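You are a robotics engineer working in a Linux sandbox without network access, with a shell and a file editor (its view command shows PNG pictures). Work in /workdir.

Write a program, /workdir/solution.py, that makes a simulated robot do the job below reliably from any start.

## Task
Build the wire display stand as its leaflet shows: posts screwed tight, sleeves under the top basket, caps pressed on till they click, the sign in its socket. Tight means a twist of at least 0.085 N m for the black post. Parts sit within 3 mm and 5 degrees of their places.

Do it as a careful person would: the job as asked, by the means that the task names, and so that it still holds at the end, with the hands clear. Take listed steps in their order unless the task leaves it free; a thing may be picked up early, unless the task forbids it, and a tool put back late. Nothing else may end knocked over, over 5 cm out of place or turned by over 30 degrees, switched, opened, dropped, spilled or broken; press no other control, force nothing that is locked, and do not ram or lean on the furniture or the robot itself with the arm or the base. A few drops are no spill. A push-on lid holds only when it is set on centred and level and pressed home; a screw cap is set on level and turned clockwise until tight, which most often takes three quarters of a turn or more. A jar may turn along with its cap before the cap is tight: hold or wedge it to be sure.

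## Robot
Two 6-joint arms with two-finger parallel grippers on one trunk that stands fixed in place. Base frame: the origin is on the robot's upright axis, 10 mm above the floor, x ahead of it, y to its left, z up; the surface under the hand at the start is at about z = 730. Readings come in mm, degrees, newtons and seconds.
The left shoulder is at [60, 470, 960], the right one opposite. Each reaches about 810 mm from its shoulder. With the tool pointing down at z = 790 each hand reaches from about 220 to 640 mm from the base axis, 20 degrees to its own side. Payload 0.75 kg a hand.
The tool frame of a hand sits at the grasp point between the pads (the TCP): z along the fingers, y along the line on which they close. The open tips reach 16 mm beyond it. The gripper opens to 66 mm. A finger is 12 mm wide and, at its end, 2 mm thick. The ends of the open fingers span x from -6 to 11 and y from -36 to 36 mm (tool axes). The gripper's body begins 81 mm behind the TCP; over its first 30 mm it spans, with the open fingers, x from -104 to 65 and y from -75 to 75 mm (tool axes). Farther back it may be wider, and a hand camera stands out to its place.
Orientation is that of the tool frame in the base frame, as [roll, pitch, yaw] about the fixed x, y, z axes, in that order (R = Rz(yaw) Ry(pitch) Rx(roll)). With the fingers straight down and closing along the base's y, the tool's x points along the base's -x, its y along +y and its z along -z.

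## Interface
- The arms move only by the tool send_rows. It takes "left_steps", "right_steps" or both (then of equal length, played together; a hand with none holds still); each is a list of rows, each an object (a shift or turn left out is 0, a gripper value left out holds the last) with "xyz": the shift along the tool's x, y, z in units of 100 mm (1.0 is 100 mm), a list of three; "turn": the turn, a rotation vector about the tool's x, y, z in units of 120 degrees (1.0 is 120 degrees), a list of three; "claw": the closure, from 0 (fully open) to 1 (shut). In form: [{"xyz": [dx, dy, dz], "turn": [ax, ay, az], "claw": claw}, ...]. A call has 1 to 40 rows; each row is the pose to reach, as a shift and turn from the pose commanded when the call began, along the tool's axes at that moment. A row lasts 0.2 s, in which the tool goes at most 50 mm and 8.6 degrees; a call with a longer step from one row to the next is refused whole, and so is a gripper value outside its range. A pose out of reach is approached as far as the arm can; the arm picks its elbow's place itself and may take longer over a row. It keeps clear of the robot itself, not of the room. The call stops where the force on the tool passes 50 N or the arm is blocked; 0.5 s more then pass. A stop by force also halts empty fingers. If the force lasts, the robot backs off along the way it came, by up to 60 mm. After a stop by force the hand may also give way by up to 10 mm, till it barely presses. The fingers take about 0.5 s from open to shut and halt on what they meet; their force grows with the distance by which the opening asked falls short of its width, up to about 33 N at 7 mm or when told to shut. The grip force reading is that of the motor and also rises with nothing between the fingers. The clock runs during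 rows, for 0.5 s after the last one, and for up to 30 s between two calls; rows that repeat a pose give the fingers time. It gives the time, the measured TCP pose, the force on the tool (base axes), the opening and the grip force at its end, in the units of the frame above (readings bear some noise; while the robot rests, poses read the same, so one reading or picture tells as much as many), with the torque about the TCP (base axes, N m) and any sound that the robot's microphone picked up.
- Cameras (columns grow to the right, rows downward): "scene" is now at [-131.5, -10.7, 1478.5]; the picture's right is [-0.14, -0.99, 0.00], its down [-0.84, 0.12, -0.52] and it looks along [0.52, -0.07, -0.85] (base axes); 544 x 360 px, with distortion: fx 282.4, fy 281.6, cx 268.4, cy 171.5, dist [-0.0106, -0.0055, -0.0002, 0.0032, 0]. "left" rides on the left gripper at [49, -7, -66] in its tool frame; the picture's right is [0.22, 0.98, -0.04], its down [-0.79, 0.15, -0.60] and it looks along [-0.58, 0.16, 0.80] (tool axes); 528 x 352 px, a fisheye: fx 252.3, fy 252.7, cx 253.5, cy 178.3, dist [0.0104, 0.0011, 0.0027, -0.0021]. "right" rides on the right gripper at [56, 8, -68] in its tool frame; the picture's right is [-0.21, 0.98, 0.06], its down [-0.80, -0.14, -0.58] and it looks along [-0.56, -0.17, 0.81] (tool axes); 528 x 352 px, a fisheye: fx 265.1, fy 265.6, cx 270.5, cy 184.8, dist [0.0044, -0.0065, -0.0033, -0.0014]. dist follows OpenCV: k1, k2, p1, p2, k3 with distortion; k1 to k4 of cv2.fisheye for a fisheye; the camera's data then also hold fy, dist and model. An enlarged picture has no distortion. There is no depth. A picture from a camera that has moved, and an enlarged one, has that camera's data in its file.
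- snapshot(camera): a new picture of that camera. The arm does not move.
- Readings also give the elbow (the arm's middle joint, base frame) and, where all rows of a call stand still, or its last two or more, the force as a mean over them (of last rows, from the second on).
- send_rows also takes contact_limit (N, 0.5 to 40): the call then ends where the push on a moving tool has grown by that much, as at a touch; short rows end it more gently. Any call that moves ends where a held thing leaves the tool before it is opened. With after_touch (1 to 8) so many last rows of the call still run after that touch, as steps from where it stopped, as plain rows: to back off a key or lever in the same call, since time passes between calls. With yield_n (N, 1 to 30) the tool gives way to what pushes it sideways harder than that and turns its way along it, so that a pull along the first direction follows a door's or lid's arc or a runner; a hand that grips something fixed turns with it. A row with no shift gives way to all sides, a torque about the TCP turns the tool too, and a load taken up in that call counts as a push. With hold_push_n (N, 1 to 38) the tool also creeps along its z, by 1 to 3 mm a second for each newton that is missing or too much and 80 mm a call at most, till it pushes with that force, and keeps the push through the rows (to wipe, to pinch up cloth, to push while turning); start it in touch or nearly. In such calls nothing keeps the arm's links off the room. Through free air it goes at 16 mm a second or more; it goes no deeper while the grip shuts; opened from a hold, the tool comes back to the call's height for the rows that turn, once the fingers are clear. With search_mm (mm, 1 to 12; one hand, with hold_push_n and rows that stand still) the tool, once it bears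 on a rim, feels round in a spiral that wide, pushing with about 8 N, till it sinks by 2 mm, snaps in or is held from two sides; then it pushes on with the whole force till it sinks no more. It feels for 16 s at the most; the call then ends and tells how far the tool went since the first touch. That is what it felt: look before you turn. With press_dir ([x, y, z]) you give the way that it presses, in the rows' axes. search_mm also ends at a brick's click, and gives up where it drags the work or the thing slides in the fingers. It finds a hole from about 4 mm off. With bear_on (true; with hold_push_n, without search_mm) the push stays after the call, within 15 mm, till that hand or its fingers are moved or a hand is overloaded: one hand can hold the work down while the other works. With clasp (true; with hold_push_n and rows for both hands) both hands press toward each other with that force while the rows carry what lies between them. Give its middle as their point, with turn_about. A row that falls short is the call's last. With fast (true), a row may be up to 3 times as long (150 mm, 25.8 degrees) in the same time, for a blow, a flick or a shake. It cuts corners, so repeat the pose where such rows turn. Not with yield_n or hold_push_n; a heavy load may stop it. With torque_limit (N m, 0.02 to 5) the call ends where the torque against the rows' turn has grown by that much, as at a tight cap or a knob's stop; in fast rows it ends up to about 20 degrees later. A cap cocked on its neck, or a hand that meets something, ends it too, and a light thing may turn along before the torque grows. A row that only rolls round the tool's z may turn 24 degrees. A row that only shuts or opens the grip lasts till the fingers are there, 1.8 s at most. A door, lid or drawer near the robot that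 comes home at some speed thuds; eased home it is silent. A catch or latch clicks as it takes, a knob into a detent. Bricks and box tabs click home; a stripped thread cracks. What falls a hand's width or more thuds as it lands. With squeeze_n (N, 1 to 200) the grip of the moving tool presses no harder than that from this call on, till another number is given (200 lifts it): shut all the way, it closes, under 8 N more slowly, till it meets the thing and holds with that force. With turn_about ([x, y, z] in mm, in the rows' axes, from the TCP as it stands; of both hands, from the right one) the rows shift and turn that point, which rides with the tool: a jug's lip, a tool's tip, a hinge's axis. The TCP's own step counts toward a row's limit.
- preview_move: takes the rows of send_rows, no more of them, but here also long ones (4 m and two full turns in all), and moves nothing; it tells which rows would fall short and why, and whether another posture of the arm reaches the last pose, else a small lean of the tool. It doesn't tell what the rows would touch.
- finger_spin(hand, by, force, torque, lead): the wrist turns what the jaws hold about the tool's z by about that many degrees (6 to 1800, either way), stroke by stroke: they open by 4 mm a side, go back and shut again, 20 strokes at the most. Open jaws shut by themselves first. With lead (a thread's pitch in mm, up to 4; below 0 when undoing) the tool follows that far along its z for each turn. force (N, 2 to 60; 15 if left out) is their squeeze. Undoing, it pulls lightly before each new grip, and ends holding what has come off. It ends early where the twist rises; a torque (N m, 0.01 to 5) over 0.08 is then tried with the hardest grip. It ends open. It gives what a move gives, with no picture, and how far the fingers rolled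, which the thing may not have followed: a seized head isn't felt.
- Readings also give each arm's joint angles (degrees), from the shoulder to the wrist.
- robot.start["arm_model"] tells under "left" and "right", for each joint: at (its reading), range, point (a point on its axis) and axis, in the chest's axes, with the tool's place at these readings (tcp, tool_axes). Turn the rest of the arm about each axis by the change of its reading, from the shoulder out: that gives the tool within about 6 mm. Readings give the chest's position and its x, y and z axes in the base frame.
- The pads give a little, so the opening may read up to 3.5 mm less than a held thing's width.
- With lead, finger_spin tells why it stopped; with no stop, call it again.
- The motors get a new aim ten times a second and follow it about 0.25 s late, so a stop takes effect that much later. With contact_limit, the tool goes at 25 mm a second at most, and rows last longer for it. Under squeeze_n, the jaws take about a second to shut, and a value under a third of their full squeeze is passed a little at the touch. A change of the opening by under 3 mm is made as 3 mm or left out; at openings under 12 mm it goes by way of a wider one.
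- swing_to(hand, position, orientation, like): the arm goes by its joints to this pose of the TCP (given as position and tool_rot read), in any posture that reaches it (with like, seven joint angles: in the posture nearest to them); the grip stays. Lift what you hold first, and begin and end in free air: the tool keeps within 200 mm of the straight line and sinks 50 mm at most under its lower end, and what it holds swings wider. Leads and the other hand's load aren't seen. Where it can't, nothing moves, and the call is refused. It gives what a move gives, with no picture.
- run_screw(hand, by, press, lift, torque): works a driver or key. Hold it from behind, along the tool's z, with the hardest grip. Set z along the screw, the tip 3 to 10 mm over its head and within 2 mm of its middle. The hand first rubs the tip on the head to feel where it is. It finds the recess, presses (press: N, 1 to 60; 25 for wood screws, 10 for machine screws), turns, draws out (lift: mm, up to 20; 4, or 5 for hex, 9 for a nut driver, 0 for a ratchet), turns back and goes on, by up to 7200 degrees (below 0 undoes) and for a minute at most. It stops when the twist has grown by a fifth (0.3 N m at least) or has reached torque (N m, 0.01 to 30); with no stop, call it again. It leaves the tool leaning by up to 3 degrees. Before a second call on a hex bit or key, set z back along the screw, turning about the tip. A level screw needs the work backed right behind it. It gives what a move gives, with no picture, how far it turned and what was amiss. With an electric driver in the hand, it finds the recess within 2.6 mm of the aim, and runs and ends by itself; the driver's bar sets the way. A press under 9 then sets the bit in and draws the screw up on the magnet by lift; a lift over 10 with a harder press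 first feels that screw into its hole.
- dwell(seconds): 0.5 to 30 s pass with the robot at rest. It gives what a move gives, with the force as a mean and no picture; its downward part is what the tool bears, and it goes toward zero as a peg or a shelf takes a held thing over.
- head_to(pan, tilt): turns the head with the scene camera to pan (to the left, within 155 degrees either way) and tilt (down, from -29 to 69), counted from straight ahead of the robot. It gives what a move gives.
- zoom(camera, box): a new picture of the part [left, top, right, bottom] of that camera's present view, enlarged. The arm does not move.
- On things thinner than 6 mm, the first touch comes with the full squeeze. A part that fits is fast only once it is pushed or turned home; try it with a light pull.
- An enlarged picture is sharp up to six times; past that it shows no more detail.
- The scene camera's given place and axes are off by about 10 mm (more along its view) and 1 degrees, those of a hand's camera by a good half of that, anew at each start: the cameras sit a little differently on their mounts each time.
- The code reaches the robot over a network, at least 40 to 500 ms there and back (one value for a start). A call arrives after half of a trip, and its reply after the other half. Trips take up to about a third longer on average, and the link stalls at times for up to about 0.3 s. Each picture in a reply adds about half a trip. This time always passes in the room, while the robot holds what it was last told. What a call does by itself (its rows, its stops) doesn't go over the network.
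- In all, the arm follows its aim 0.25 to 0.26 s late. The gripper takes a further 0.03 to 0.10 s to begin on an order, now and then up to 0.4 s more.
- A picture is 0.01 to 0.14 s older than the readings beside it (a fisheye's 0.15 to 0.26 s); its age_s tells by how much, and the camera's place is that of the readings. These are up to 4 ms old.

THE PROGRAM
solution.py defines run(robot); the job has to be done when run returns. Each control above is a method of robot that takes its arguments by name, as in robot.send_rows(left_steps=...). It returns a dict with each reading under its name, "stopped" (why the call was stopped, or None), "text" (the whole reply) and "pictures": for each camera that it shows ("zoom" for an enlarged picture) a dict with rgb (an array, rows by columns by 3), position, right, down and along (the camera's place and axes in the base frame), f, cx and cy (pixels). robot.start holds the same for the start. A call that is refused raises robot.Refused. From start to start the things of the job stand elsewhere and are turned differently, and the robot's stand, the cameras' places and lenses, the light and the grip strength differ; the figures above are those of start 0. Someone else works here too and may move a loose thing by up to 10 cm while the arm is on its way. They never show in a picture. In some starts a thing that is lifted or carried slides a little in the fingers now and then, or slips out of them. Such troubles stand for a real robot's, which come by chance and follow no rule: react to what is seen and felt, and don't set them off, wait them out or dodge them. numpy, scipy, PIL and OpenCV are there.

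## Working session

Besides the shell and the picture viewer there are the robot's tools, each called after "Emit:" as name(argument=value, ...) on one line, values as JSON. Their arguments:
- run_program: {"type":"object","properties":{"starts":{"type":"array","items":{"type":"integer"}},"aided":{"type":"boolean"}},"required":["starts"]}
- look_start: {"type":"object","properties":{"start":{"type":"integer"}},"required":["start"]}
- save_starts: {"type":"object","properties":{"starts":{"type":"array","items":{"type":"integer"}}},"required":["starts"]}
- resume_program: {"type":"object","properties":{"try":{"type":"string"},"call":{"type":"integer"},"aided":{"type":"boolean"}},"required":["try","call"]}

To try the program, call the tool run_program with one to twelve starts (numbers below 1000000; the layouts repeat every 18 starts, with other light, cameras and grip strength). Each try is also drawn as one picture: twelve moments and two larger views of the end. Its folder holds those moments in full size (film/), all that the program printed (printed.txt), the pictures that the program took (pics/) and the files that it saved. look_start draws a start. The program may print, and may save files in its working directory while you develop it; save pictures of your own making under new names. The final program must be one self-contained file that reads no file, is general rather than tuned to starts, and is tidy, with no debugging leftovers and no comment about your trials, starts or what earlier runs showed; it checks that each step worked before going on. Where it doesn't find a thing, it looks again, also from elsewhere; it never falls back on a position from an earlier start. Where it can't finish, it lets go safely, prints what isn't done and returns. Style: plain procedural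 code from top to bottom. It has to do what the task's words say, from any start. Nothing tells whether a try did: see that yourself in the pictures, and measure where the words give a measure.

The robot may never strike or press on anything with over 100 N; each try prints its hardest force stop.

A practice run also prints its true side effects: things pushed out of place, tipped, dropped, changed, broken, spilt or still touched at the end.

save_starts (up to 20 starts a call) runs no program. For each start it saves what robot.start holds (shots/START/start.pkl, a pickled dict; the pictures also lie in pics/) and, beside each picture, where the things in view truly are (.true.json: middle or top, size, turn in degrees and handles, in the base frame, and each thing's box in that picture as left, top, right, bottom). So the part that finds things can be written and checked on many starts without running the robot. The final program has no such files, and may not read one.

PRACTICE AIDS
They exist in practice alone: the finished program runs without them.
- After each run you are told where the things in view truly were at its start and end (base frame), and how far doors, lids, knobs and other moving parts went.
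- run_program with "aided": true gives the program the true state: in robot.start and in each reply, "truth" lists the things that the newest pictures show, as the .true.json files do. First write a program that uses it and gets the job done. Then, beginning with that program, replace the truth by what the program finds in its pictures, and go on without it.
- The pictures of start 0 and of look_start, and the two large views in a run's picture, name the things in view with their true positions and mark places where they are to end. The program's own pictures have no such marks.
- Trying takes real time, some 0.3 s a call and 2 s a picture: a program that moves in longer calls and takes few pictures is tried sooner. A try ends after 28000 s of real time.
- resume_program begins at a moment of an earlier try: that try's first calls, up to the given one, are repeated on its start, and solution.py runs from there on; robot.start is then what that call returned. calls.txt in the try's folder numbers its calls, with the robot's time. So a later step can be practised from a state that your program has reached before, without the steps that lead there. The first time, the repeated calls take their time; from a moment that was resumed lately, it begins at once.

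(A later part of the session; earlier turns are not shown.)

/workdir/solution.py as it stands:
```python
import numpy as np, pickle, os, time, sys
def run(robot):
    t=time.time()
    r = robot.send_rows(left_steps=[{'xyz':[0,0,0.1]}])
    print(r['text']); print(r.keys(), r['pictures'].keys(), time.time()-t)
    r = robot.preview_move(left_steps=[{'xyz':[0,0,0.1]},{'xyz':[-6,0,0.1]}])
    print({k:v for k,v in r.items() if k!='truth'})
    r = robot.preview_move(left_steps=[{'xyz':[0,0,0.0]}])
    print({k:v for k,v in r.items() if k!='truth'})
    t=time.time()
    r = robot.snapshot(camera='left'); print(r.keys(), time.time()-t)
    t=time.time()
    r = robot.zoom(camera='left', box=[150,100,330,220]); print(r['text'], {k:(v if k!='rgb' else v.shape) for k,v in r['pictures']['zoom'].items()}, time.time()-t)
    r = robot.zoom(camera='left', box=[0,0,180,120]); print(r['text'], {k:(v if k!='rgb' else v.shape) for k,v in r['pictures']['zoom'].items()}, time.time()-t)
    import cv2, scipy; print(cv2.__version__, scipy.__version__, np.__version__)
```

View /workdir/tmp/sheet0.png

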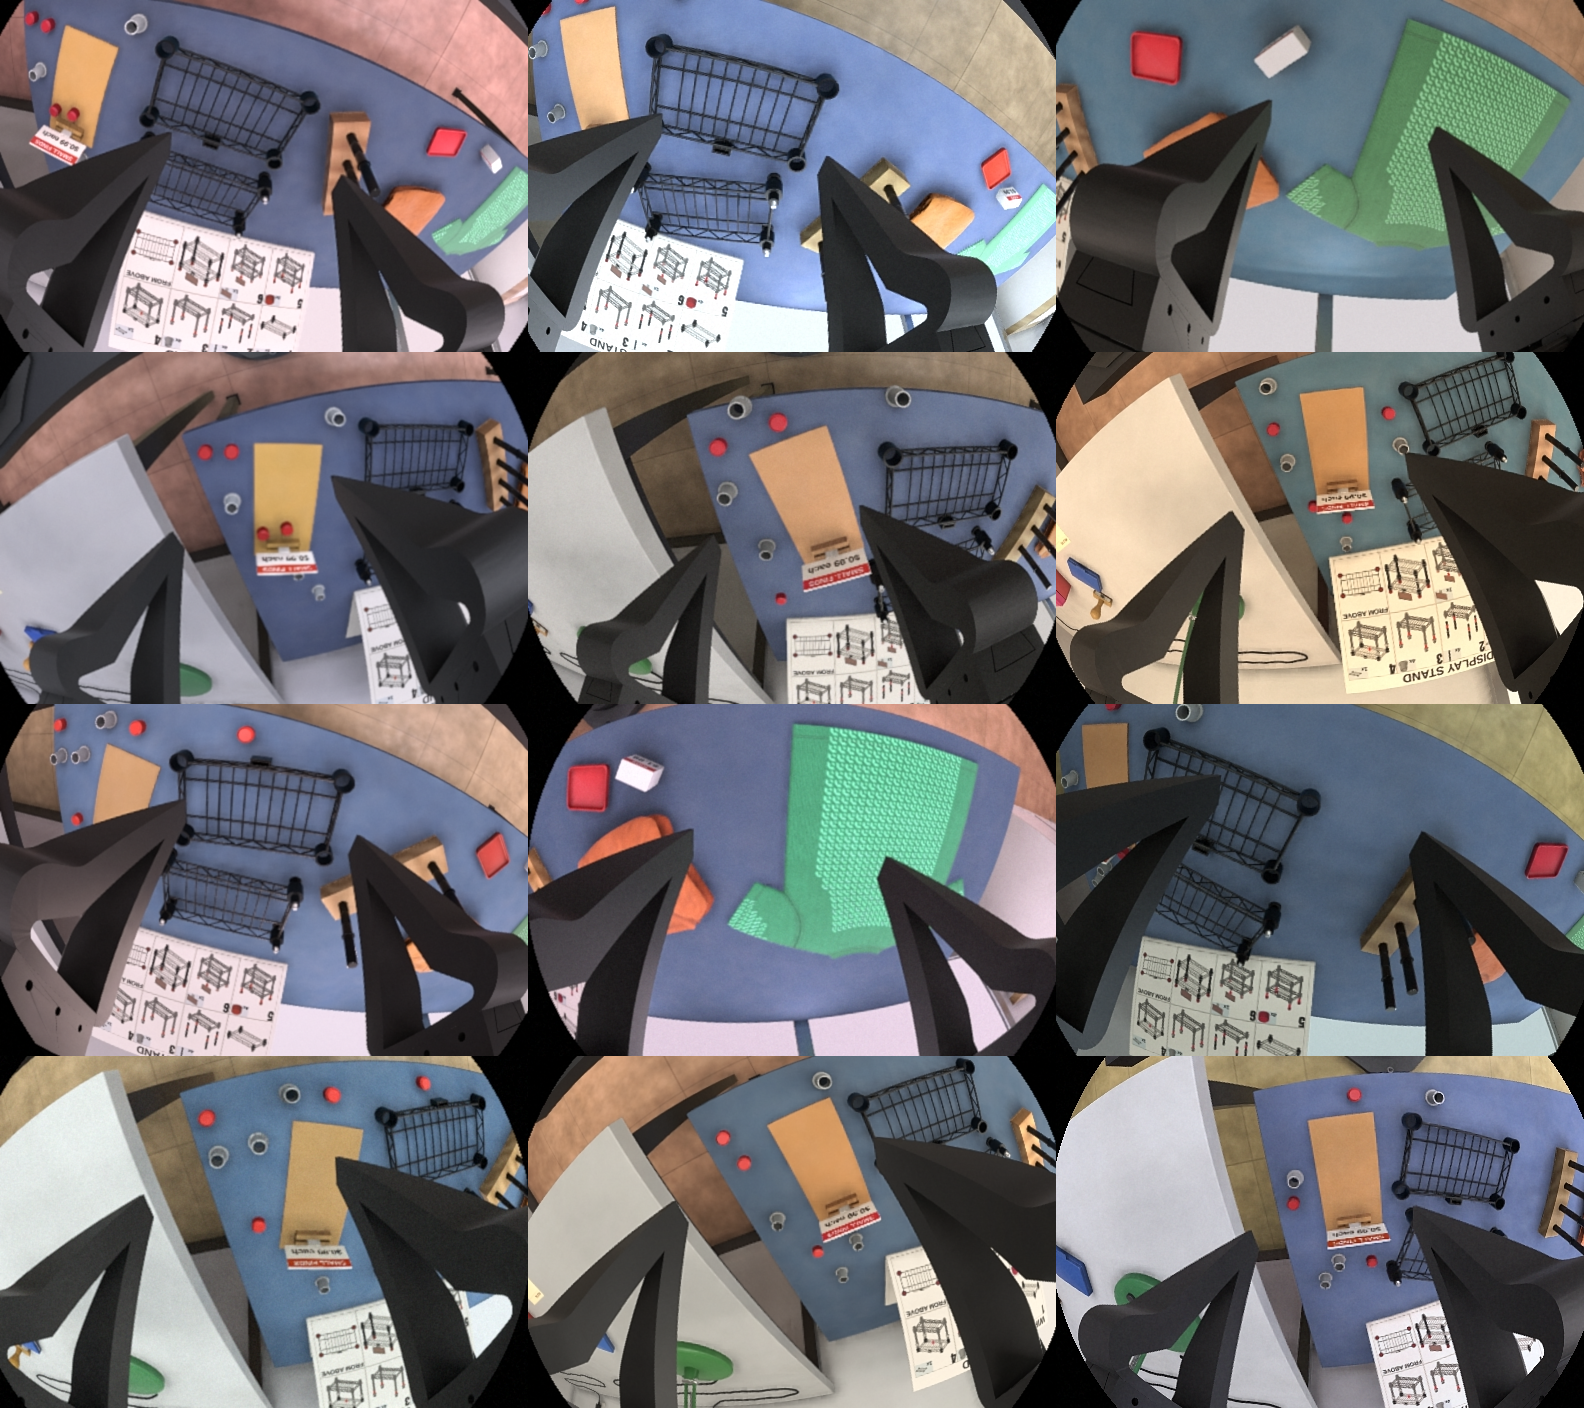

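```bash
cd /workdir && mkdir -p src exp && cat > src/kin.py <<'EOF'
import numpy as np
import cv2
from scipy.spatial.transform import Rotation
from scipy import ndimage, optimize

HANDS = ("left", "right")
SIDE = {"left": -1.0, "right": 1.0}
SHOULDER = {"left": np.array([60.0, 470.0, 960.0]), "right": np.array([60.0, -470.0, 960.0])}
UPPER_ARM = np.array([59.55, 0.0, 300.0])
FOREARM = 300.0
HAND_LENGTH = 199.7
JOINT_LOW = np.array([-175.0, -104.0, 2.0, -175.0, -105.0, -175.0])
JOINT_HIGH = np.array([175.0, 70.0, 178.0, 175.0, 126.0, 175.0])
TOOL_IN_LINK = np.array([[0.0, 0.0, 1.0], [0.0, 1.0, 0.0], [-1.0, 0.0, 0.0]])
UP = np.array([0.0, 0.0, 1.0])


def rot_x(deg):
    c, s = np.cos(np.radians(deg)), np.sin(np.radians(deg))
    return np.array([[1, 0, 0], [0, c, -s], [0, s, c]])


def rot_y(deg):
    c, s = np.cos(np.radians(deg)), np.sin(np.radians(deg))
    return np.array([[c, 0, s], [0, 1, 0], [-s, 0, c]])


def rot_z(deg):
    c, s = np.cos(np.radians(deg)), np.sin(np.radians(deg))
    return np.array([[c, -s, 0], [s, c, 0], [0, 0, 1]])


def rot_of(vector_deg):
    return cv2.Rodrigues(np.radians(np.asarray(vector_deg, float)))[0]


def vector_of(rot):
    return Rotation.from_matrix(rot).as_rotvec(degrees=True)


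def pose(rot, position):
    out = np.eye(4)
    out[:3, :3] = rot
    out[:3, 3] = position
    return out


def inverse(frame):
    return pose(frame[:3, :3].T, -frame[:3, :3].T @ frame[:3, 3])


def apply(frame, points):
    return np.asarray(points, float) @ frame[:3, :3].T + frame[:3, 3]


def unit(v):
    v = np.asarray(v, float)
    return v / np.maximum(np.linalg.norm(v, axis=-1, keepdims=True), 1e-12)


def wrap(deg):
    return (deg + 180.0) % 360.0 - 180.0


def chain(hand, q):
    """Tool pose, a point on each joint axis and the axes for joint angles q."""
    s = SIDE[hand]
    waist = rot_z(s * q[0])
    elbow = SHOULDER[hand] + waist @ rot_y(q[1]) @ UPPER_ARM
    fore = waist @ rot_y(q[1] + q[2] - 90.0)
    wrist = elbow + FOREARM * fore[:, 0]
    rolled = fore @ rot_x(s * q[3])
    link = rolled @ rot_y(q[4]) @ rot_x(s * q[5])
    points = np.array([SHOULDER[hand], SHOULDER[hand], elbow, wrist, wrist, wrist])
    axes = np.array([s * UP, waist[:, 1], waist[:, 1], s * fore[:, 0], rolled[:, 1], s * link[:, 0]])
    return pose(link @ TOOL_IN_LINK, wrist + HAND_LENGTH * link[:, 0]), points, axes


def forward(hand, q):
    return chain(hand, q)[0]


def joints_for(hand, tool, near):
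    """Joint angles nearest to `near` that give this tool pose, or None."""
    s = SIDE[hand]
    wrist = tool[:3, 3] - HAND_LENGTH * tool[:3, 2] - SHOULDER[hand]
    upper = np.linalg.norm(UPPER_ARM)
    span = np.linalg.norm(wrist)
    if not 100.0 < span < upper + FOREARM:
        return None
    yaw = np.degrees(np.arctan2(wrist[1], wrist[0]))
    lean = np.degrees(np.arctan2(np.hypot(wrist[0], wrist[1]), wrist[2]))
    crook = np.degrees(np.arctan2(UPPER_ARM[0], UPPER_ARM[2]))
    q1 = lean - np.degrees(np.arccos((upper ** 2 + span ** 2 - FOREARM ** 2) / (2 * upper * span))) - crook
    q2 = np.degrees(np.arccos((span ** 2 - upper ** 2 - FOREARM ** 2) / (2 * upper * FOREARM))) + crook
    m = (rot_z(yaw) @ rot_y(q1 + q2 - 90.0)).T @ tool[:3, :3] @ TOOL_IN_LINK.T
    best = None
    for flip in (1.0, -1.0):
        q4 = flip * np.degrees(np.arccos(np.clip(m[0, 0], -1, 1)))
        q3 = np.degrees(np.arctan2(flip * m[1, 0], -flip * m[2, 0])) if abs(q4) > 0.01 else s * near[3]
        rest = (rot_x(q3) @ rot_y(q4)).T @ m
        q = np.array([s * yaw, q1, q2, s * q3, q4, s * np.degrees(np.arctan2(rest[2, 1], rest[1, 1]))])
        if np.all(q >= JOINT_LOW) and np.all(q <= JOINT_HIGH):
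            if best is None or abs(q[3] - near[3]) < abs(best[3] - near[3]):
                best = q
    return best


def tool_rot(heading, tilt, roll=0.0):
    """Tool axes: fingers tilted from straight down toward the heading, then rolled about themselves."""
    return rot_z(heading) @ rot_y(90.0 - tilt) @ TOOL_IN_LINK @ rot_z(roll)


def bearing(hand, point):
    d = np.asarray(point)[:2] - SHOULDER[hand][:2]
    return np.degrees(np.arctan2(d[1], d[0]))
EOF
cat > src/devlog.py <<'EOF'

# ---- development only ----
import pickle, time, traceback
class Logged:
    def __init__(s, robot):
        s.r = robot; s.start = robot.start; s.Refused = robot.Refused; s.n = 0
        s.log = [(0, 'start', {}, s.strip(robot.start))]; s.truth = robot.start.get('truth')
    def strip(s, r):
        o = {k: v for k, v in r.items() if k != 'pictures'}
        o['pictures'] = {c: {k: v for k, v in p.items() if k != 'rgb'} for c, p in r.get('pictures', {}).items()}
        return o
    def __getattr__(s, name):
        def f(**kw):
            s.n += 1
            try:
                r = getattr(s.r, name)(**kw)
            except s.Refused as e:
                s.log.append((s.n, name, kw, {'refused': str(e)})); raise
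            s.log.append((s.n, name, kw, s.strip(r)))
            if r.get('truth'): s.truth = r['truth']
            return r
        return f
EXTRA = {}
_inner_run = run
def run(robot):
    L = Logged(robot)
    t0 = time.time(); c0 = time.process_time()
    try:
        _inner_run(L)
    except Exception:
        traceback.print_exc(); print(traceback.format_exc())
    finally:
        pickle.dump(L.log, open('log.pkl', 'wb'))
        pickle.dump(EXTRA, open('extra.pkl', 'wb'))
        print('real %.0f s, cpu %.0f s, calls %d' % (time.time() - t0, time.process_time() - c0, L.n))
EOF
cat > exp/m0.py <<'EOF'

S = {}
def take(r):
    if 'left_position' in r:
        S['r'] = r
        for h in HANDS:
            S['T', h] = pose(Rotation.from_euler('xyz', r[h + '_tool_rot'], degrees=True).as_matrix(), r[h + '_position'])
            S['q', h] = np.delete(np.array(r[h + '_joint angles'], float), 2)
    return r
def send(robot, hand, poses, claw=None, **kw):
    for i in range(0, len(poses), 40):
        rows = []
        for T in poses[i:i + 40]:
            D = inverse(S['C', hand]) @ T
            row = {'xyz': (D[:3, 3] / 100).tolist(), 'turn': (vector_of(D[:3, :3]) / 120).tolist()}
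            if claw is not None: row['claw'] = claw
            rows.append(row)
        r = take(robot.send_rows(**{hand + '_steps': rows}, **kw))
        S['C', hand] = poses[i:i + 40][-1]
        if r['stopped']: print('STOPPED', r['stopped']); break
    return r
def line(A, B, mm=30, deg=6):
    v = vector_of(A[:3, :3].T @ B[:3, :3]); d = B[:3, 3] - A[:3, 3]
    n = int(max(1, np.ceil(np.linalg.norm(d) / mm), np.ceil(np.linalg.norm(v) / deg)))
    return [pose(A[:3, :3] @ rot_of(v * k / n), A[:3, 3] + d * k / n) for k in range(1, n + 1)]
def go(robot, hand, T, **kw):
    r = send(robot, hand, line(S['C', hand], T) + [T], **kw)
    return r
def init(robot):
    take(robot.start)
    for h in HANDS:
        S['C', h] = S['T', h].copy()
        T = pose(tool_rot(0, 0), S['T', h][:3, 3] + [0, 0, 10])
        r = take(robot.swing_to(hand=h, position=T[:3, 3].tolist(), orientation=Rotation.from_matrix(T[:3, :3]).as_euler('xyz', degrees=True).tolist()))
        S['C', h] = T
def fish(p, X):
    R = np.array([p['right'], p['down'], p['along']]); c = R @ (np.asarray(X) - p['position'])
    r = np.hypot(c[0], c[1]); th = np.arctan2(r, c[2]); k = p['dist']
    d = th * (1 + k[0] * th**2 + k[1] * th**4 + k[2] * th**6 + k[3] * th**8)
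    return np.array([p['cx'] + p['f'] * d * c[0] / r, p['cy'] + p['fy'] * d * c[1] / r])
def zoom_at(robot, hand, p, X, half):
    u, v = fish(p, X)
    u = float(np.clip(u, half, 528 - half)); v = float(np.clip(v, half, 352 - half))
    return robot.zoom(camera=hand, box=[int(u - half), int(v - half), int(u + half), int(v + half)])
EOF
cat > exp/e1.py <<'EOF'

def run(robot):
    init(robot)
    def view(h, X, dist, tilt, halves, dh=0, roll=0, more=()):
        X = np.array(X, float)
        R = tool_rot(bearing(h, X) + dh, tilt, roll)
        d = R @ np.array([-np.sin(np.radians(22)), 0, np.cos(np.radians(22))])
        T = pose(R, X - dist * d - R @ np.array([52, 0, -67]))
        q = joints_for(h, T, S['q', h])
        if q is None: print('no reach', X); return
        r = go(robot, h, T)
        print(robot.n + 1, h, T[:3, 3].round(), 'dq', (S['q', h] - q).round(1), 'fk', (forward(h, S['q', h])[:3, 3] - S['T', h][:3, 3]).round(1))
        p = robot.snapshot(camera=h)['pictures'][h]
        for hf in halves: zoom_at(robot, h, p, X, hf)
        for Y, hf in more: zoom_at(robot, h, p, Y, hf)
    go(robot, 'right', pose(tool_rot(20, 0), [330, -330, 1030]))
    view('left', [435, 87, 742], 330, 0, [110], more=[([490, 81, 745], 35)])
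    view('left', [617, 105, 762], 340, 15, [110], more=[([569, 215, 770], 40), ([683, 205, 770], 40)])
    view('left', [617, 105, 762], 380, 40, [100], more=[([569, 215, 770], 40), ([683, 205, 770], 40)])
    view('left', [550, 306, 806], 330, 40, [100], more=[([475, 332, 860], 45), ([475, 332, 790], 45)])
    go(robot, 'left', pose(tool_rot(0, 0), [330, 450, 1050]))
    robot.head_to(pan=5, tilt=35)
    for box in ([203,134,263,174],[260,134,320,174],[203,168,263,208],[260,168,320,208],[215,198,300,254],[210,238,300,298],[300,208,360,248]):
        robot.zoom(camera='scene', box=box)
    view('right', [579, -163, 771], 260, 30, [90], more=[([489, -248, 743], 35), ([490, -79, 738], 35)])
    view('right', [579, -163, 771], 260, 45, [80], more=[([489, -248, 743], 35), ([490, -79, 738], 35)])
    view('right', [435, 87, 742], 300, 35, [110], more=[([490, 81, 745], 35)])
    view('right', [617, 105, 762], 330, 45, [100], more=[([551, 5, 770], 45), ([665, -5, 770], 40)])
    view('right', [617, 105, 762], 350, 20, [100])
    view('right', [435, 87, 742], 260, 5, [120], more=[([490, 81, 745], 35)])
EOF
cat src/kin.py exp/m0.py exp/e1.py src/devlog.py > solution.py
```

```text
(no output)
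```

Emit:
run_program(starts=[0], aided=true)

```text
start 0: the program ran to its end; ended at 46 s after 53 calls; force stops 0; side effects: none; picture: runs/005_start0/film.png
truly, at the start (base frame, mm): stand base middle [617.0, 105.0, 762.0], turned -95.0 degrees; top basket middle [435.0, 87.0, 742.0], turned -96.0 degrees; price sign middle [579.0, -163.0, 771.0], turned -92.0 degrees; tapered sleeve middle [393.0, -238.0, 743.0], turned 59.0 degrees; tapered sleeve middle [489.0, -248.0, 743.0], turned 120.0 degrees; tapered sleeve middle [657.0, -83.0, 743.0], turned -72.0 degrees; black post middle [475.0, 332.0, 806.0], turned 163.0 degrees; post cap middle [369.0, -109.0, 738.0], turned 70.0 degrees; black post middle [525.0, 315.0, 806.0], turned -45.0 degrees; post cap middle [382.0, -177.0, 738.0], turned 98.0 degrees; black post middle [575.0, 298.0, 806.0], turned -35.0 degrees; post cap middle [317.0, 27.0, 738.0], turned 90.0 degrees; black post middle [625.0, 280.0, 806.0], turned -4.0 degrees; post cap middle [490.0, -79.0, 738.0], turned 46.0 degrees; post holder middle [550.0, 306.0, 746.0], turned -109.0 degrees; cork parts board middle [500.0, -160.0, 739.0], turned -92.0 degrees
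truly, at the end (base frame, mm): stand base middle [617.0, 105.0, 762.0], turned -95.0 degrees; top basket middle [435.0, 87.0, 742.0], turned -96.0 degrees; price sign middle [579.0, -163.0, 771.0], turned -92.0 degrees; tapered sleeve middle [393.0, -238.0, 743.0], turned 59.0 degrees; tapered sleeve middle [489.0, -248.0, 743.0], turned 120.0 degrees; tapered sleeve middle [657.0, -83.0, 743.0], turned -72.0 degrees; tapered sleeve middle [645.0, -197.0, 743.0], turned -69.0 degrees; black post middle [475.0, 332.0, 806.0], turned 163.0 degrees; post cap middle [369.0, -109.0, 738.0], turned 70.0 degrees; black post middle [525.0, 315.0, 806.0], turned -45.0 degrees; post cap middle [382.0, -177.0, 738.0], turned 98.0 degrees; black post middle [575.0, 298.0, 806.0], turned -35.0 degrees; post cap middle [317.0, 27.0, 738.0], turned 90.0 degrees; black post middle [625.0, 280.0, 806.0], turned -4.0 degrees; post cap middle [490.0, -79.0, 738.0], turned 46.0 degrees; cork parts board middle [500.0, -160.0, 739.0], turned -92.0 degrees
5 left [385. 138. 981.] dq [-0.1  0.3  1.   0.1 -0.  -0. ] fk [-0.2 -0.5  0.1]
9 left [502. 180. 982.] dq [-0.   0.6  0.6 -0.3  0.6  0.1] fk [-0.3  0.4 -0.4]
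14 left [406. 243. 922.] dq [ 0.1  1.3 -0.2 -1.2  0.8  1.2] fk [ 0.1  0.3 -0.2]
19 left [352. 372. 943.] dq [ 0.2  0.6 -0.1 -0.2  0.2  0.2] fk [-0.4  0.  -0.4]
33 right [ 470. -227.  899.] dq [-0.3  0.3  0.7  0.1  0.2 -0.3] fk [-0.  -0.  -0.3]
38 right [ 445. -242.  862.] dq [ 1.  -1.1 -1.9 -0.6 -1.2 -5.4] fk [-0.   0.3  0.4]
43 right [340. -54. 880.] dq [-16.9  -5.4  16.9  16.2 -18.2 -16.1] fk [ 0.5 -0.2  0.4]
47 right [464. -53. 880.] dq [-15.   -6.2  17.7  -9.8 -17.3  10.3] fk [-0.   0.3 -0.1]
52 right [504. -12. 977.] dq [-15.4 -34.6  96.3 -24.8 -89.8  26.2] fk [0.1 0.1 0.1]
no reach [435.  87. 742.]
real 47 s, cpu 0 s, calls 53
```

```bash
cd /workdir && cat > tools_log.py <<'EOF'
import pickle,sys,numpy as np
np.set_printoptions(suppress=True,linewidth=200)
run=sys.argv[1]; a=int(sys.argv[2]); b=int(sys.argv[3])
log=pickle.load(open(f'runs/{run}/log.pkl','rb'))
std={'text','t','truth','pictures','chest position','chest axes','head pan, tilt','arm_model','taken'}
for n,name,kw,r in log:
    if a<=n<=b and name not in('zoom','snapshot'):
        hs=[h for h in('left','right') if h+'_steps' in kw or kw.get('hand')==h]
        o={k:v for k,v in r.items() if k not in std and not k.startswith(('left_','right_')) and 'joints allow' not in k and v is not None}
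        print(n,name,{k:(len(v) if k.endswith('steps') else v) for k,v in kw.items() if k not in('position','orientation','like','hand')},'t',r.get('t'),*[f"{h[0]} p{r[h+'_position']} q{np.delete(r[h+'_joint angles'],2).tolist()} F{r[h+'_wrist_force']} M{r[h+'_ft_torque']} w{r[h+'_width']} g{r[h+'_grip_force']}".replace(', ',',') for h in hs if h+'_position' in r],o)
EOF
cat > sheet.py <<'EOF'
import sys,glob
from PIL import Image,ImageDraw
run=sys.argv[1]; cols=int(sys.argv[2]); w=int(sys.argv[3]); ids=sys.argv[4:]
ims=[]
for i in ids:
    f=glob.glob(f'runs/{run}/pics/{int(i):03d}_*.png')[0]; im=Image.open(f).convert('RGB')
    im=im.resize((w,int(im.size[1]*w/im.size[0])),Image.LANCZOS); ImageDraw.Draw(im).text((3,3),i,fill=(255,255,0)); ims.append(im)
h=max(im.size[1] for im in ims); W=Image.new('RGB',(w*cols,h*((len(ims)+cols-1)//cols)))
for j,im in enumerate(ims): W.paste(im,((j%cols)*w,(j//cols)*h))
W.save('tmp/s.png')
EOF
python3 tools_log.py 005_start0 30 53; python3 sheet.py 005_start0 2 544 25 26 27 28 29 30; cp tmp/s.png tmp/s1.png;  python3 sheet.py 005_start0 3 480 6 7 15 16 20 21 34 40 41
```

```text
32 send_rows {'right_steps': 9} t 31.5 r p[467.1,-231.9,892.5] q[30.3,13.6,111.0,0.1,26.6,-0.3] F[-5.4,-2.6,0.8] M[-0.07,-0.02,0.05] w66.0 g0.0 {}
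37 send_rows {'right_steps': 4} t 34.9 r p[455.4,-226.7,884.5] q[31.6,11.3,127.9,-0.6,-8.4,-5.4] F[15.2,8.3,16.2] M[-0.93,0.0,0.66] w66.0 g0.1 {}
42 send_rows {'right_steps': 9} t 38.6 r p[410.7,-185.5,863.3] q[39.1,12.5,126.7,16.2,-0.9,-16.1] F[-3.2,-2.1,1.1] M[0.09,-0.22,0.03] w66.0 g0.1 {'right hand out of reach, approached as far as the arm can': "row 3 (row 3: the arm can't take that pose from this posture; short by 14.0 mm and 2.0 degrees)"}
46 send_rows {'right_steps': 6} t 42.1 r p[510.7,-195.3,869.8] q[30.9,22.2,114.7,-9.8,-7.7,10.3] F[-8.7,3.7,4.0] M[-0.27,0.12,-0.53] w64.8 g0.1 {}
51 send_rows {'right_steps': 6} t 45.2 r p[517.1,-197.1,872.2] q[30.5,22.3,111.8,-24.8,-2.2,26.2] F[-3.5,4.1,-1.5] M[0.12,-0.1,-0.32] w65.0 g0.0 {'right hand out of reach, approached as far as the arm can': "row 1 (row 1: the arm can't take that pose from this posture; short by 10.0 mm and 2.0 degrees)"}Traceback (most recent call last):
  File "/workdir/sheet.py", line 6, in <module>
    f=glob.glob(f'runs/{run}/pics/{int(i):03d}_*.png')[0]; im=Image.open(f).convert('RGB')
      ~~~~~~~~~~~~~~~~~~~~~~~~~~~~~~~~~~~~~~~~~~~~~~~~^^^
IndexError: list index out of range
cp: cannot stat 'tmp/s.png': No such file or directory
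Traceback (most recent call last):
  File "/workdir/sheet.py", line 6, in <module>
    f=glob.glob(f'runs/{run}/pics/{int(i):03d}_*.png')[0]; im=Image.open(f).convert('RGB')
      ~~~~~~~~~~~~~~~~~~~~~~~~~~~~~~~~~~~~~~~~~~~~~~~~^^^
IndexError: list index out of range
```

View /workdir/tmp/s1.png

```text
The path /workdir/tmp/s1.png does not exist. Please provide a valid path.
```

View /workdir/tmp/s.png

```text
The path /workdir/tmp/s.png does not exist. Please provide a valid path.
```

```bash
cd /workdir && ls runs/005_start0 runs/005_start0/pics runs/005_start0/film | grep -v json | tr '\n' ' '; python3 tools_log.py 005_start0 0 29
```

```text
runs/005_start0: calls.txt extra.pkl film film.png log.pkl pics printed.txt solution.py  runs/005_start0/film: 00_0s.png 01_7s.png 02_7s.png 03_12s.png 04_19s.png 05_25s.png 06_25s.png 07_31s.png 08_37s.png 09_42s.png 10_42s.png 11_46s.png  runs/005_start0/pics: 000_left.png 000_right.png 000_scene.png 006_left.png 007_zoom.png 008_zoom.png 010_left.png 011_zoom.png 012_zoom.png 013_zoom.png 016_left.png 017_zoom.png 018_zoom.png 019_zoom.png 022_left.png 023_zoom.png 024_zoom.png 025_zoom.png 029_zoom.png 030_zoom.png 031_zoom.png 032_zoom.png 033_zoom.png 034_zoom.png 035_zoom.png 038_right.png 039_zoom.png 040_zoom.png 041_zoom.png 043_right.png 044_zoom.png 045_zoom.png 046_zoom.png 049_right.png 050_zoom.png 051_zoom.png 054_right.png 055_zoom.png 056_zoom.png 057_zoom.png 059_right.png 060_zoom.png 0 start {} t 0.0 {}
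1 swing_to {} t 1.0 l p[380.8,224.5,1019.4] q[37.4,9.7,85.3,0.2,86.2,37.2] F[-0.3,0.2,-2.4] M[-0.15,-0.15,-0.03] w66.0 g0.1 {}
2 swing_to {} t 2.0 r p[324.7,-137.3,1024.1] q[51.5,13.8,78.7,0.0,88.6,51.2] F[-0.8,-0.7,-2.3] M[0.15,-0.15,-0.04] w66.0 g0.0 {}
3 send_rows {'right_steps': 8} t 4.4 r p[330.2,-328.8,1024.0] q[27.6,-8.8,106.8,0.0,83.5,7.7] F[5.6,3.6,2.0] M[-0.11,0.16,0.0] w66.0 g0.0 {}
4 send_rows {'left_steps': 9} t 7.0 l p[382.7,141.8,973.0] q[45.5,22.1,76.1,0.1,83.1,0.0] F[-7.0,5.6,-1.9] M[-0.06,-0.13,0.01] w66.0 g0.1 {}
8 send_rows {'left_steps': 6} t 10.5 l p[499.8,183.1,972.9] q[33.2,25.2,72.3,-0.3,69.3,0.1] F[-8.0,4.7,-1.8] M[0.19,0.19,-0.01] w66.0 g0.0 {}
13 send_rows {'left_steps': 6} t 14.7 l p[404.5,244.4,913.5] q[33.3,-0.6,130.0,-1.2,12.4,1.2] F[6.0,-4.7,-0.6] M[0.18,0.18,-0.02] w66.0 g0.2 {}
18 send_rows {'left_steps': 6} t 18.7 l p[352.4,371.4,940.6] q[18.7,-24.5,147.4,-0.2,17.8,0.2] F[6.3,-1.7,-1.4] M[-0.09,-0.12,0.02] w66.0 g0.1 {}
23 send_rows {'left_steps': 9} t 23.4 l p[327.1,448.5,1045.7] q[4.6,-16.6,110.3,0.0,87.1,4.3] F[-5.6,0.3,-3.8] M[-0.11,-0.21,-0.01] w66.0 g0.0 {}
24 head_to {'pan': 5, 'tilt': 35} t 25.0 {}
```

View /workdir/runs/005_start0/film.png

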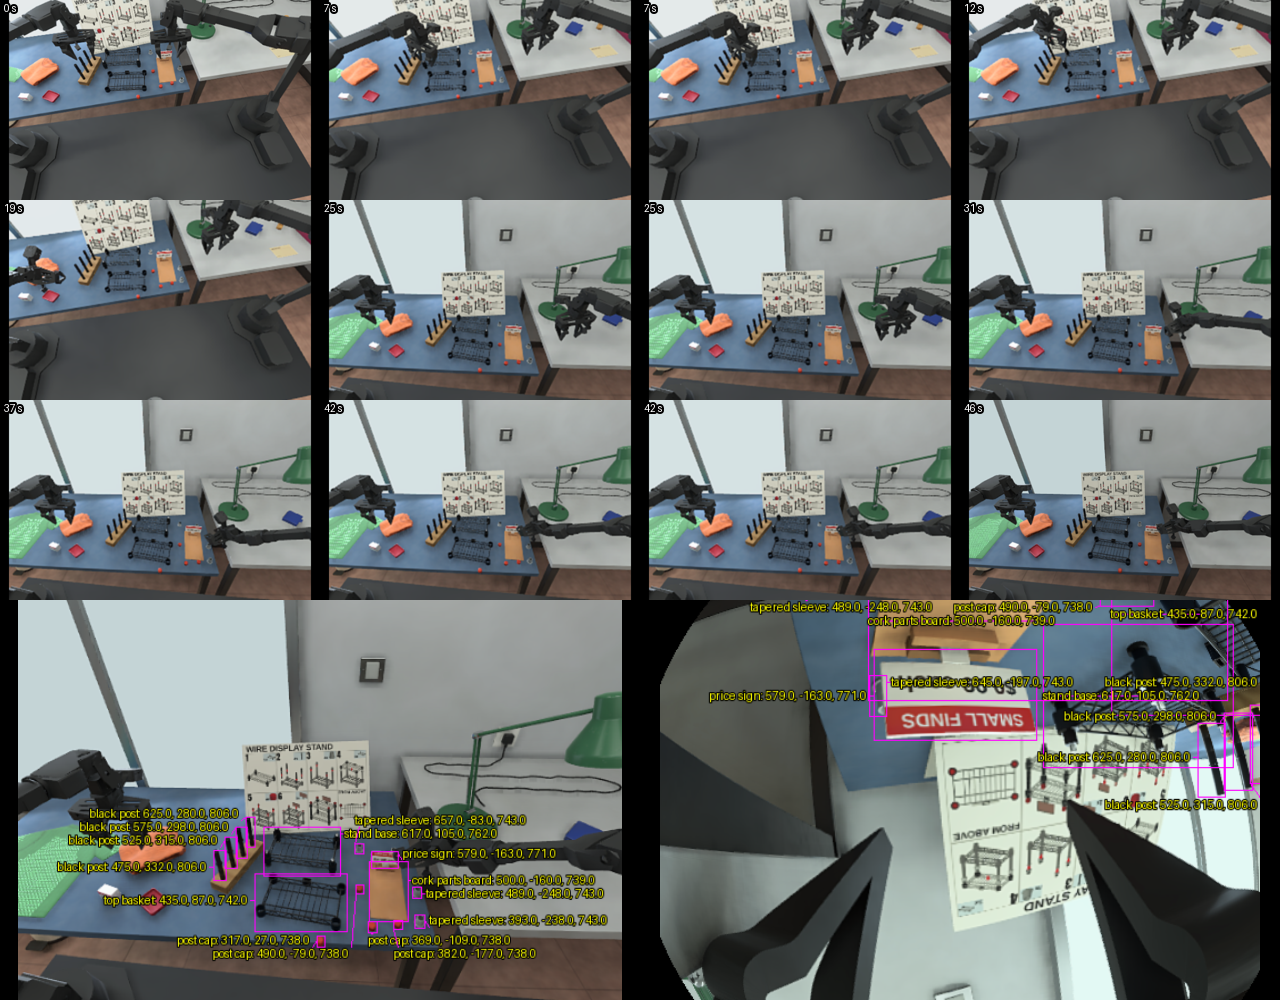

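```bash
cd /workdir && cat > devtools.py <<'EOF'
import pickle,glob,numpy as np
from PIL import Image
np.set_printoptions(suppress=True,linewidth=200,precision=2)
def load(run):
    """-> list of (n, name, kw, reply); pictures get 'file', plus 'state' = last readings"""
    d=glob.glob(f'/workdir/runs/{run}')[0]
    log=pickle.load(open(d+'/log.pkl','rb'))
    files=sorted([f for f in glob.glob(d+'/pics/*.png') if not f.split('/')[-1].startswith('000_')],key=lambda f:int(f.split('/')[-1].split('_')[0]))
    k=0; pics={}; state=None
    for n,name,kw,r in log:
        if 'left_position' in r: state=r
        for c,p in r.get('pictures',{}).items():
            p['state']=state; p['cam']=kw.get('camera',c); p['truth']=r.get('truth')
            if n==0: p['file']=d+f'/pics/000_{c}.png'; pics[c]=p
            else:
                p['file']=files[k] if k<len(files) else None; k+=1; pics[n]=p
    return log,pics
def rgb(p): return np.array(Image.open(p['file']).convert('RGB'))
EOF
cat > sheet.py <<'EOF'
import sys,glob
from devtools import *
from PIL import Image,ImageDraw
run=sys.argv[1]; cols=int(sys.argv[2]); w=int(sys.argv[3]); ids=sys.argv[4:]
log,pics=load(run); ims=[]
if len(ids)==1 and '-' in ids[0]:
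    a,b=map(int,ids[0].split('-')); ids=[str(n) for n in pics if isinstance(n,int) and a<=n<=b]
for i in ids:
    im=Image.open(pics[int(i)]['file']).convert('RGB')
    im=im.resize((w,int(im.size[1]*w/im.size[0])),Image.LANCZOS); ImageDraw.Draw(im).text((3,3),i+' '+pics[int(i)]['cam'],fill=(255,255,0)); ims.append(im)
h=max(im.size[1] for im in ims); W=Image.new('RGB',(w*cols,h*((len(ims)+cols-1)//cols)))
for j,im in enumerate(ims): W.paste(im,((j%cols)*w,(j//cols)*h))
W.save('tmp/s.png')
EOF
python3 sheet.py 005_start0 2 544 25 26 27 28 29 30; cp tmp/s.png tmp/s1.png;  python3 sheet.py 005_start0 3 480 6 7 15 16 20 21 34 35 36
```

```text
(no output)
```

View /workdir/tmp/s1.png

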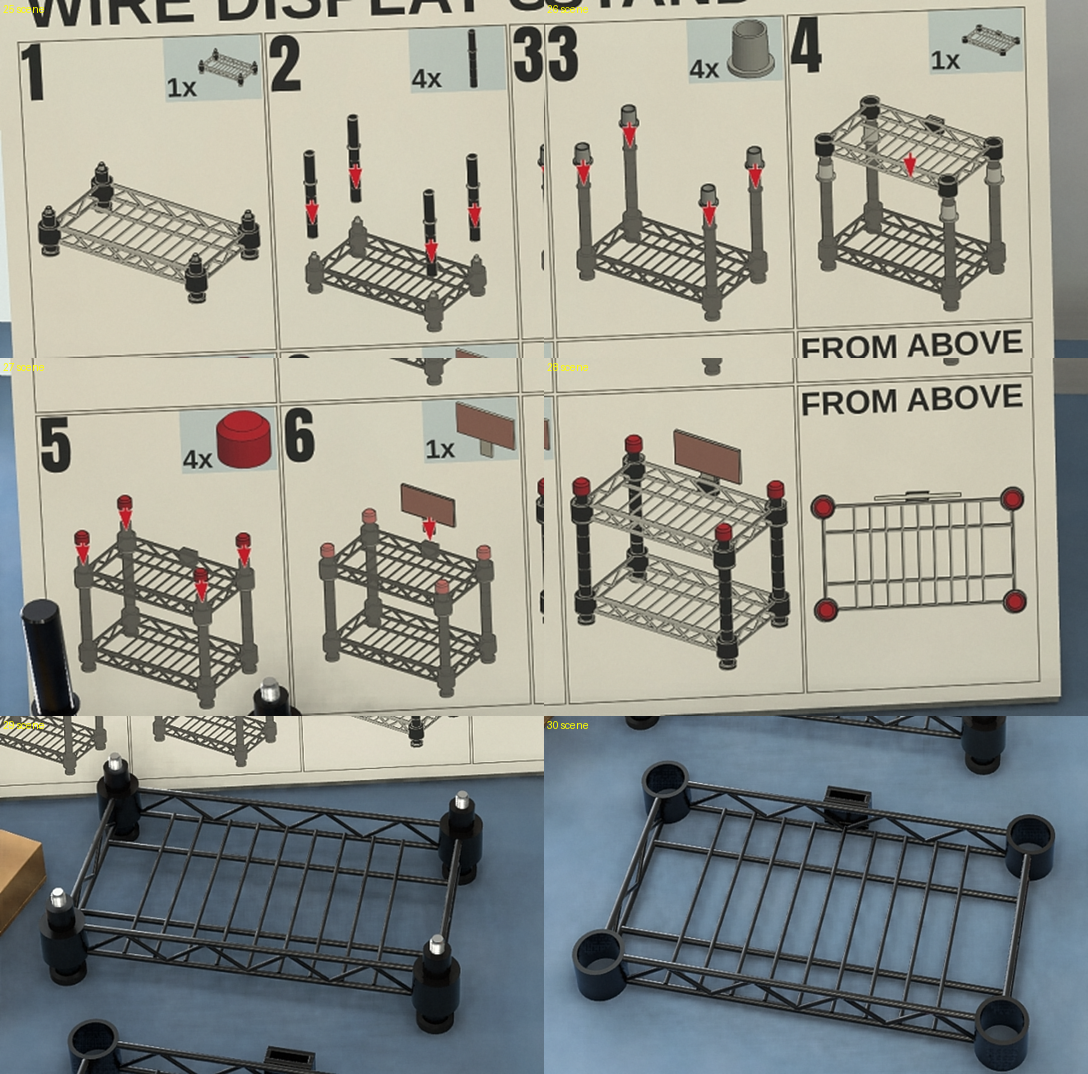

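View /workdir/tmp/s.png

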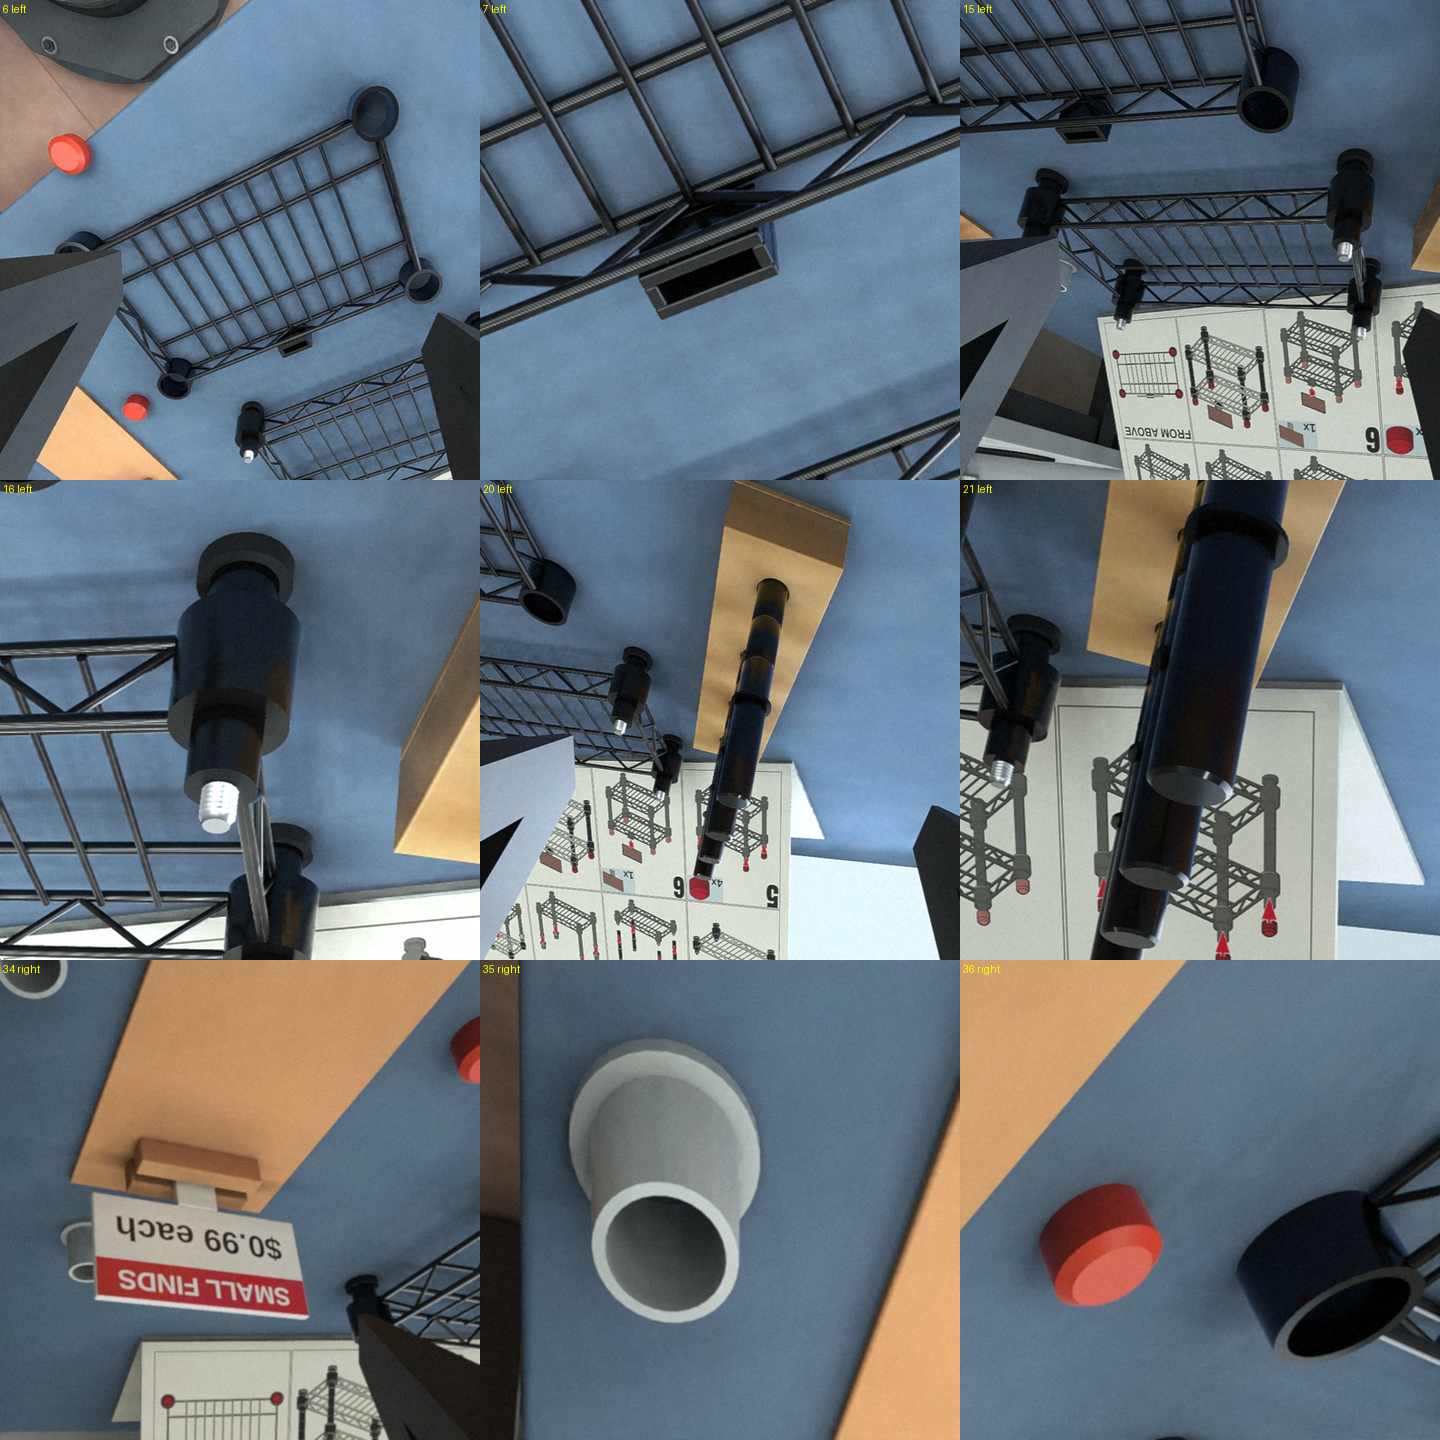

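```bash
cd /workdir
cat > exp/e2.py <<'EOF'

def run(robot):
    init(robot)
    robot.head_to(pan=5, tilt=35)
    def see(): robot.zoom(camera='scene', box=[170,160,350,290]); print([(t['name'],t['centre'],t['yaw'],t['tilt']) for t in robot.truth[:2]], S['r']['left_wrist_force'], S['r']['left_width'])
    go(robot, 'right', pose(tool_rot(20, 0), [300, -300, 1030]))
    h='left'
    for X,tilt,d,yaw in (([446,191,748],0,[-60,90,0],-6),([626,210,764],28,[-65,0,0],-5)):
        X=np.array(X,float); R=tool_rot(yaw,tilt)
        go(robot,h,pose(R,X+[-30,0,220]),claw=0.5)
        go(robot,h,pose(R,X+[0,0,60]))
        e=S['T',h][:3,3]-S['C',h][:3,3]; print(e)
        X=X-e
        go(robot,h,pose(R,X)); see()
        send(robot,h,[S['C',h]]*4,claw=1.0); see()
        go(robot,h,pose(R,X+[0,0,40])); see()
        send(robot,h,line(S['C',h],pose(R,X+d+[0,0,40]),8)); see()
        go(robot,h,pose(R,X+d)); see()
        send(robot,h,[S['C',h]]*4,claw=0.6)
        go(robot,h,pose(R,X+d+[0,0,200])); see()
EOF
cat src/kin.py exp/m0.py exp/e2.py src/devlog.py > solution.py
```

```text
(no output)
```

Emit:
run_program(starts=[0], aided=true)

```text
start 0: the program ran to its end; ended at 48 s after 34 calls; force stops 0; side effects: none; picture: runs/006_start0/film.png
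truly, at the start (base frame, mm): stand base middle [617.0, 105.0, 762.0], turned -95.0 degrees; top basket middle [435.0, 87.0, 742.0], turned -96.0 degrees; price sign middle [579.0, -163.0, 771.0], turned -92.0 degrees; tapered sleeve middle [393.0, -238.0, 743.0], turned 59.0 degrees; tapered sleeve middle [489.0, -248.0, 743.0], turned 120.0 degrees; tapered sleeve middle [657.0, -83.0, 743.0], turned -72.0 degrees; black post middle [475.0, 332.0, 806.0], turned 163.0 degrees; post cap middle [369.0, -109.0, 738.0], turned 70.0 degrees; black post middle [525.0, 315.0, 806.0], turned -45.0 degrees; post cap middle [382.0, -177.0, 738.0], turned 98.0 degrees; black post middle [575.0, 298.0, 806.0], turned -35.0 degrees; post cap middle [317.0, 27.0, 738.0], turned 90.0 degrees; black post middle [625.0, 280.0, 806.0], turned -4.0 degrees; post cap middle [490.0, -79.0, 738.0], turned 46.0 degrees; post holder middle [550.0, 306.0, 746.0], turned -109.0 degrees; cork parts board middle [500.0, -160.0, 739.0], turned -92.0 degrees
truly, at the end (base frame, mm): stand base middle [558.0, 105.0, 762.0], turned -93.0 degrees; top basket middle [378.0, 177.0, 742.0], turned -93.0 degrees; price sign middle [579.0, -163.0, 771.0], turned -92.0 degrees; tapered sleeve middle [393.0, -238.0, 743.0], turned 59.0 degrees; tapered sleeve middle [489.0, -248.0, 743.0], turned 120.0 degrees; tapered sleeve middle [657.0, -83.0, 743.0], turned -72.0 degrees; tapered sleeve middle [645.0, -197.0, 743.0], turned -69.0 degrees; black post middle [475.0, 332.0, 806.0], turned 163.0 degrees; post cap middle [369.0, -109.0, 738.0], turned 70.0 degrees; black post middle [525.0, 315.0, 806.0], turned -45.0 degrees; post cap middle [382.0, -177.0, 738.0], turned 98.0 degrees; black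 post middle [575.0, 297.0, 806.0], turned -39.0 degrees; post cap middle [317.0, 27.0, 738.0], turned 90.0 degrees; black post middle [625.0, 280.0, 806.0], turned -4.0 degrees; post cap middle [490.0, -79.0, 738.0], turned 46.0 degrees; post holder middle [550.0, 306.0, 746.0], turned -109.0 degrees
[-1.6 -0.5 -1.1]
[('stand base', [617.0, 105.0, 762.0], -95.0, 0), ('top basket', [435.0, 87.0, 742.0], -96.0, 0)] [0.9, -1.8, 2.2] 33.1
[('stand base', [617.0, 105.0, 762.0], -95.0, 0), ('top basket', [439.0, 88.0, 742.0], -94.0, 0)] [2.8, -2.2, 6.2] 3.4
[('stand base', [617.0, 105.0, 762.0], -95.0, 0), ('top basket', [434.0, 92.0, 756.0], -93.0, 3)] [6.0, -4.9, -8.4] 3.6
[('stand base', [617.0, 105.0, 762.0], -95.0, 0), ('top basket', [375.0, 179.0, 765.0], -92.0, 3)] [6.8, -4.6, -6.8] 3.6
[('stand base', [617.0, 105.0, 762.0], -95.0, 0), ('top basket', [378.0, 177.0, 742.0], -93.0, 0)] [1.2, -0.9, 5.1] 3.4
[('stand base', [617.0, 105.0, 762.0], -95.0, 0), ('top basket', [378.0, 177.0, 742.0], -93.0, 0)] [-0.5, 0.7, -5.7] 26.4
[-3.8  1.4 -6.8]
[('stand base', [617.0, 105.0, 762.0], -95.0, 0), ('top basket', [378.0, 177.0, 742.0], -93.0, 0)] [-8.9, 4.4, 3.0] 33.4
[('stand base', [618.0, 104.0, 762.0], -94.0, 0), ('top basket', [378.0, 177.0, 742.0], -93.0, 0)] [-6.4, 2.5, 2.7] 3.6
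[('stand base', [614.0, 108.0, 769.0], -93.0, 3), ('top basket', [378.0, 177.0, 742.0], -93.0, 0)] [1.9, -2.4, -9.1] 3.6
[('stand base', [553.0, 108.0, 776.0], -93.0, 3), ('top basket', [378.0, 177.0, 742.0], -93.0, 0)] [10.3, -6.8, -8.2] 3.6
[('stand base', [558.0, 105.0, 764.0], -93.0, 0), ('top basket', [378.0, 177.0, 742.0], -93.0, 0)] [1.5, -0.7, 1.2] 3.6
[('stand base', [558.0, 105.0, 762.0], -93.0, 0), ('top basket', [378.0, 177.0, 742.0], -93.0, 0)] [0.1, -0.4, -4.5] 26.6
real 54 s, cpu 0 s, calls 34
```

```bash
cd /workdir && python3 sheet.py '006*' 4 400 0-100
```

```text
(no output)
```

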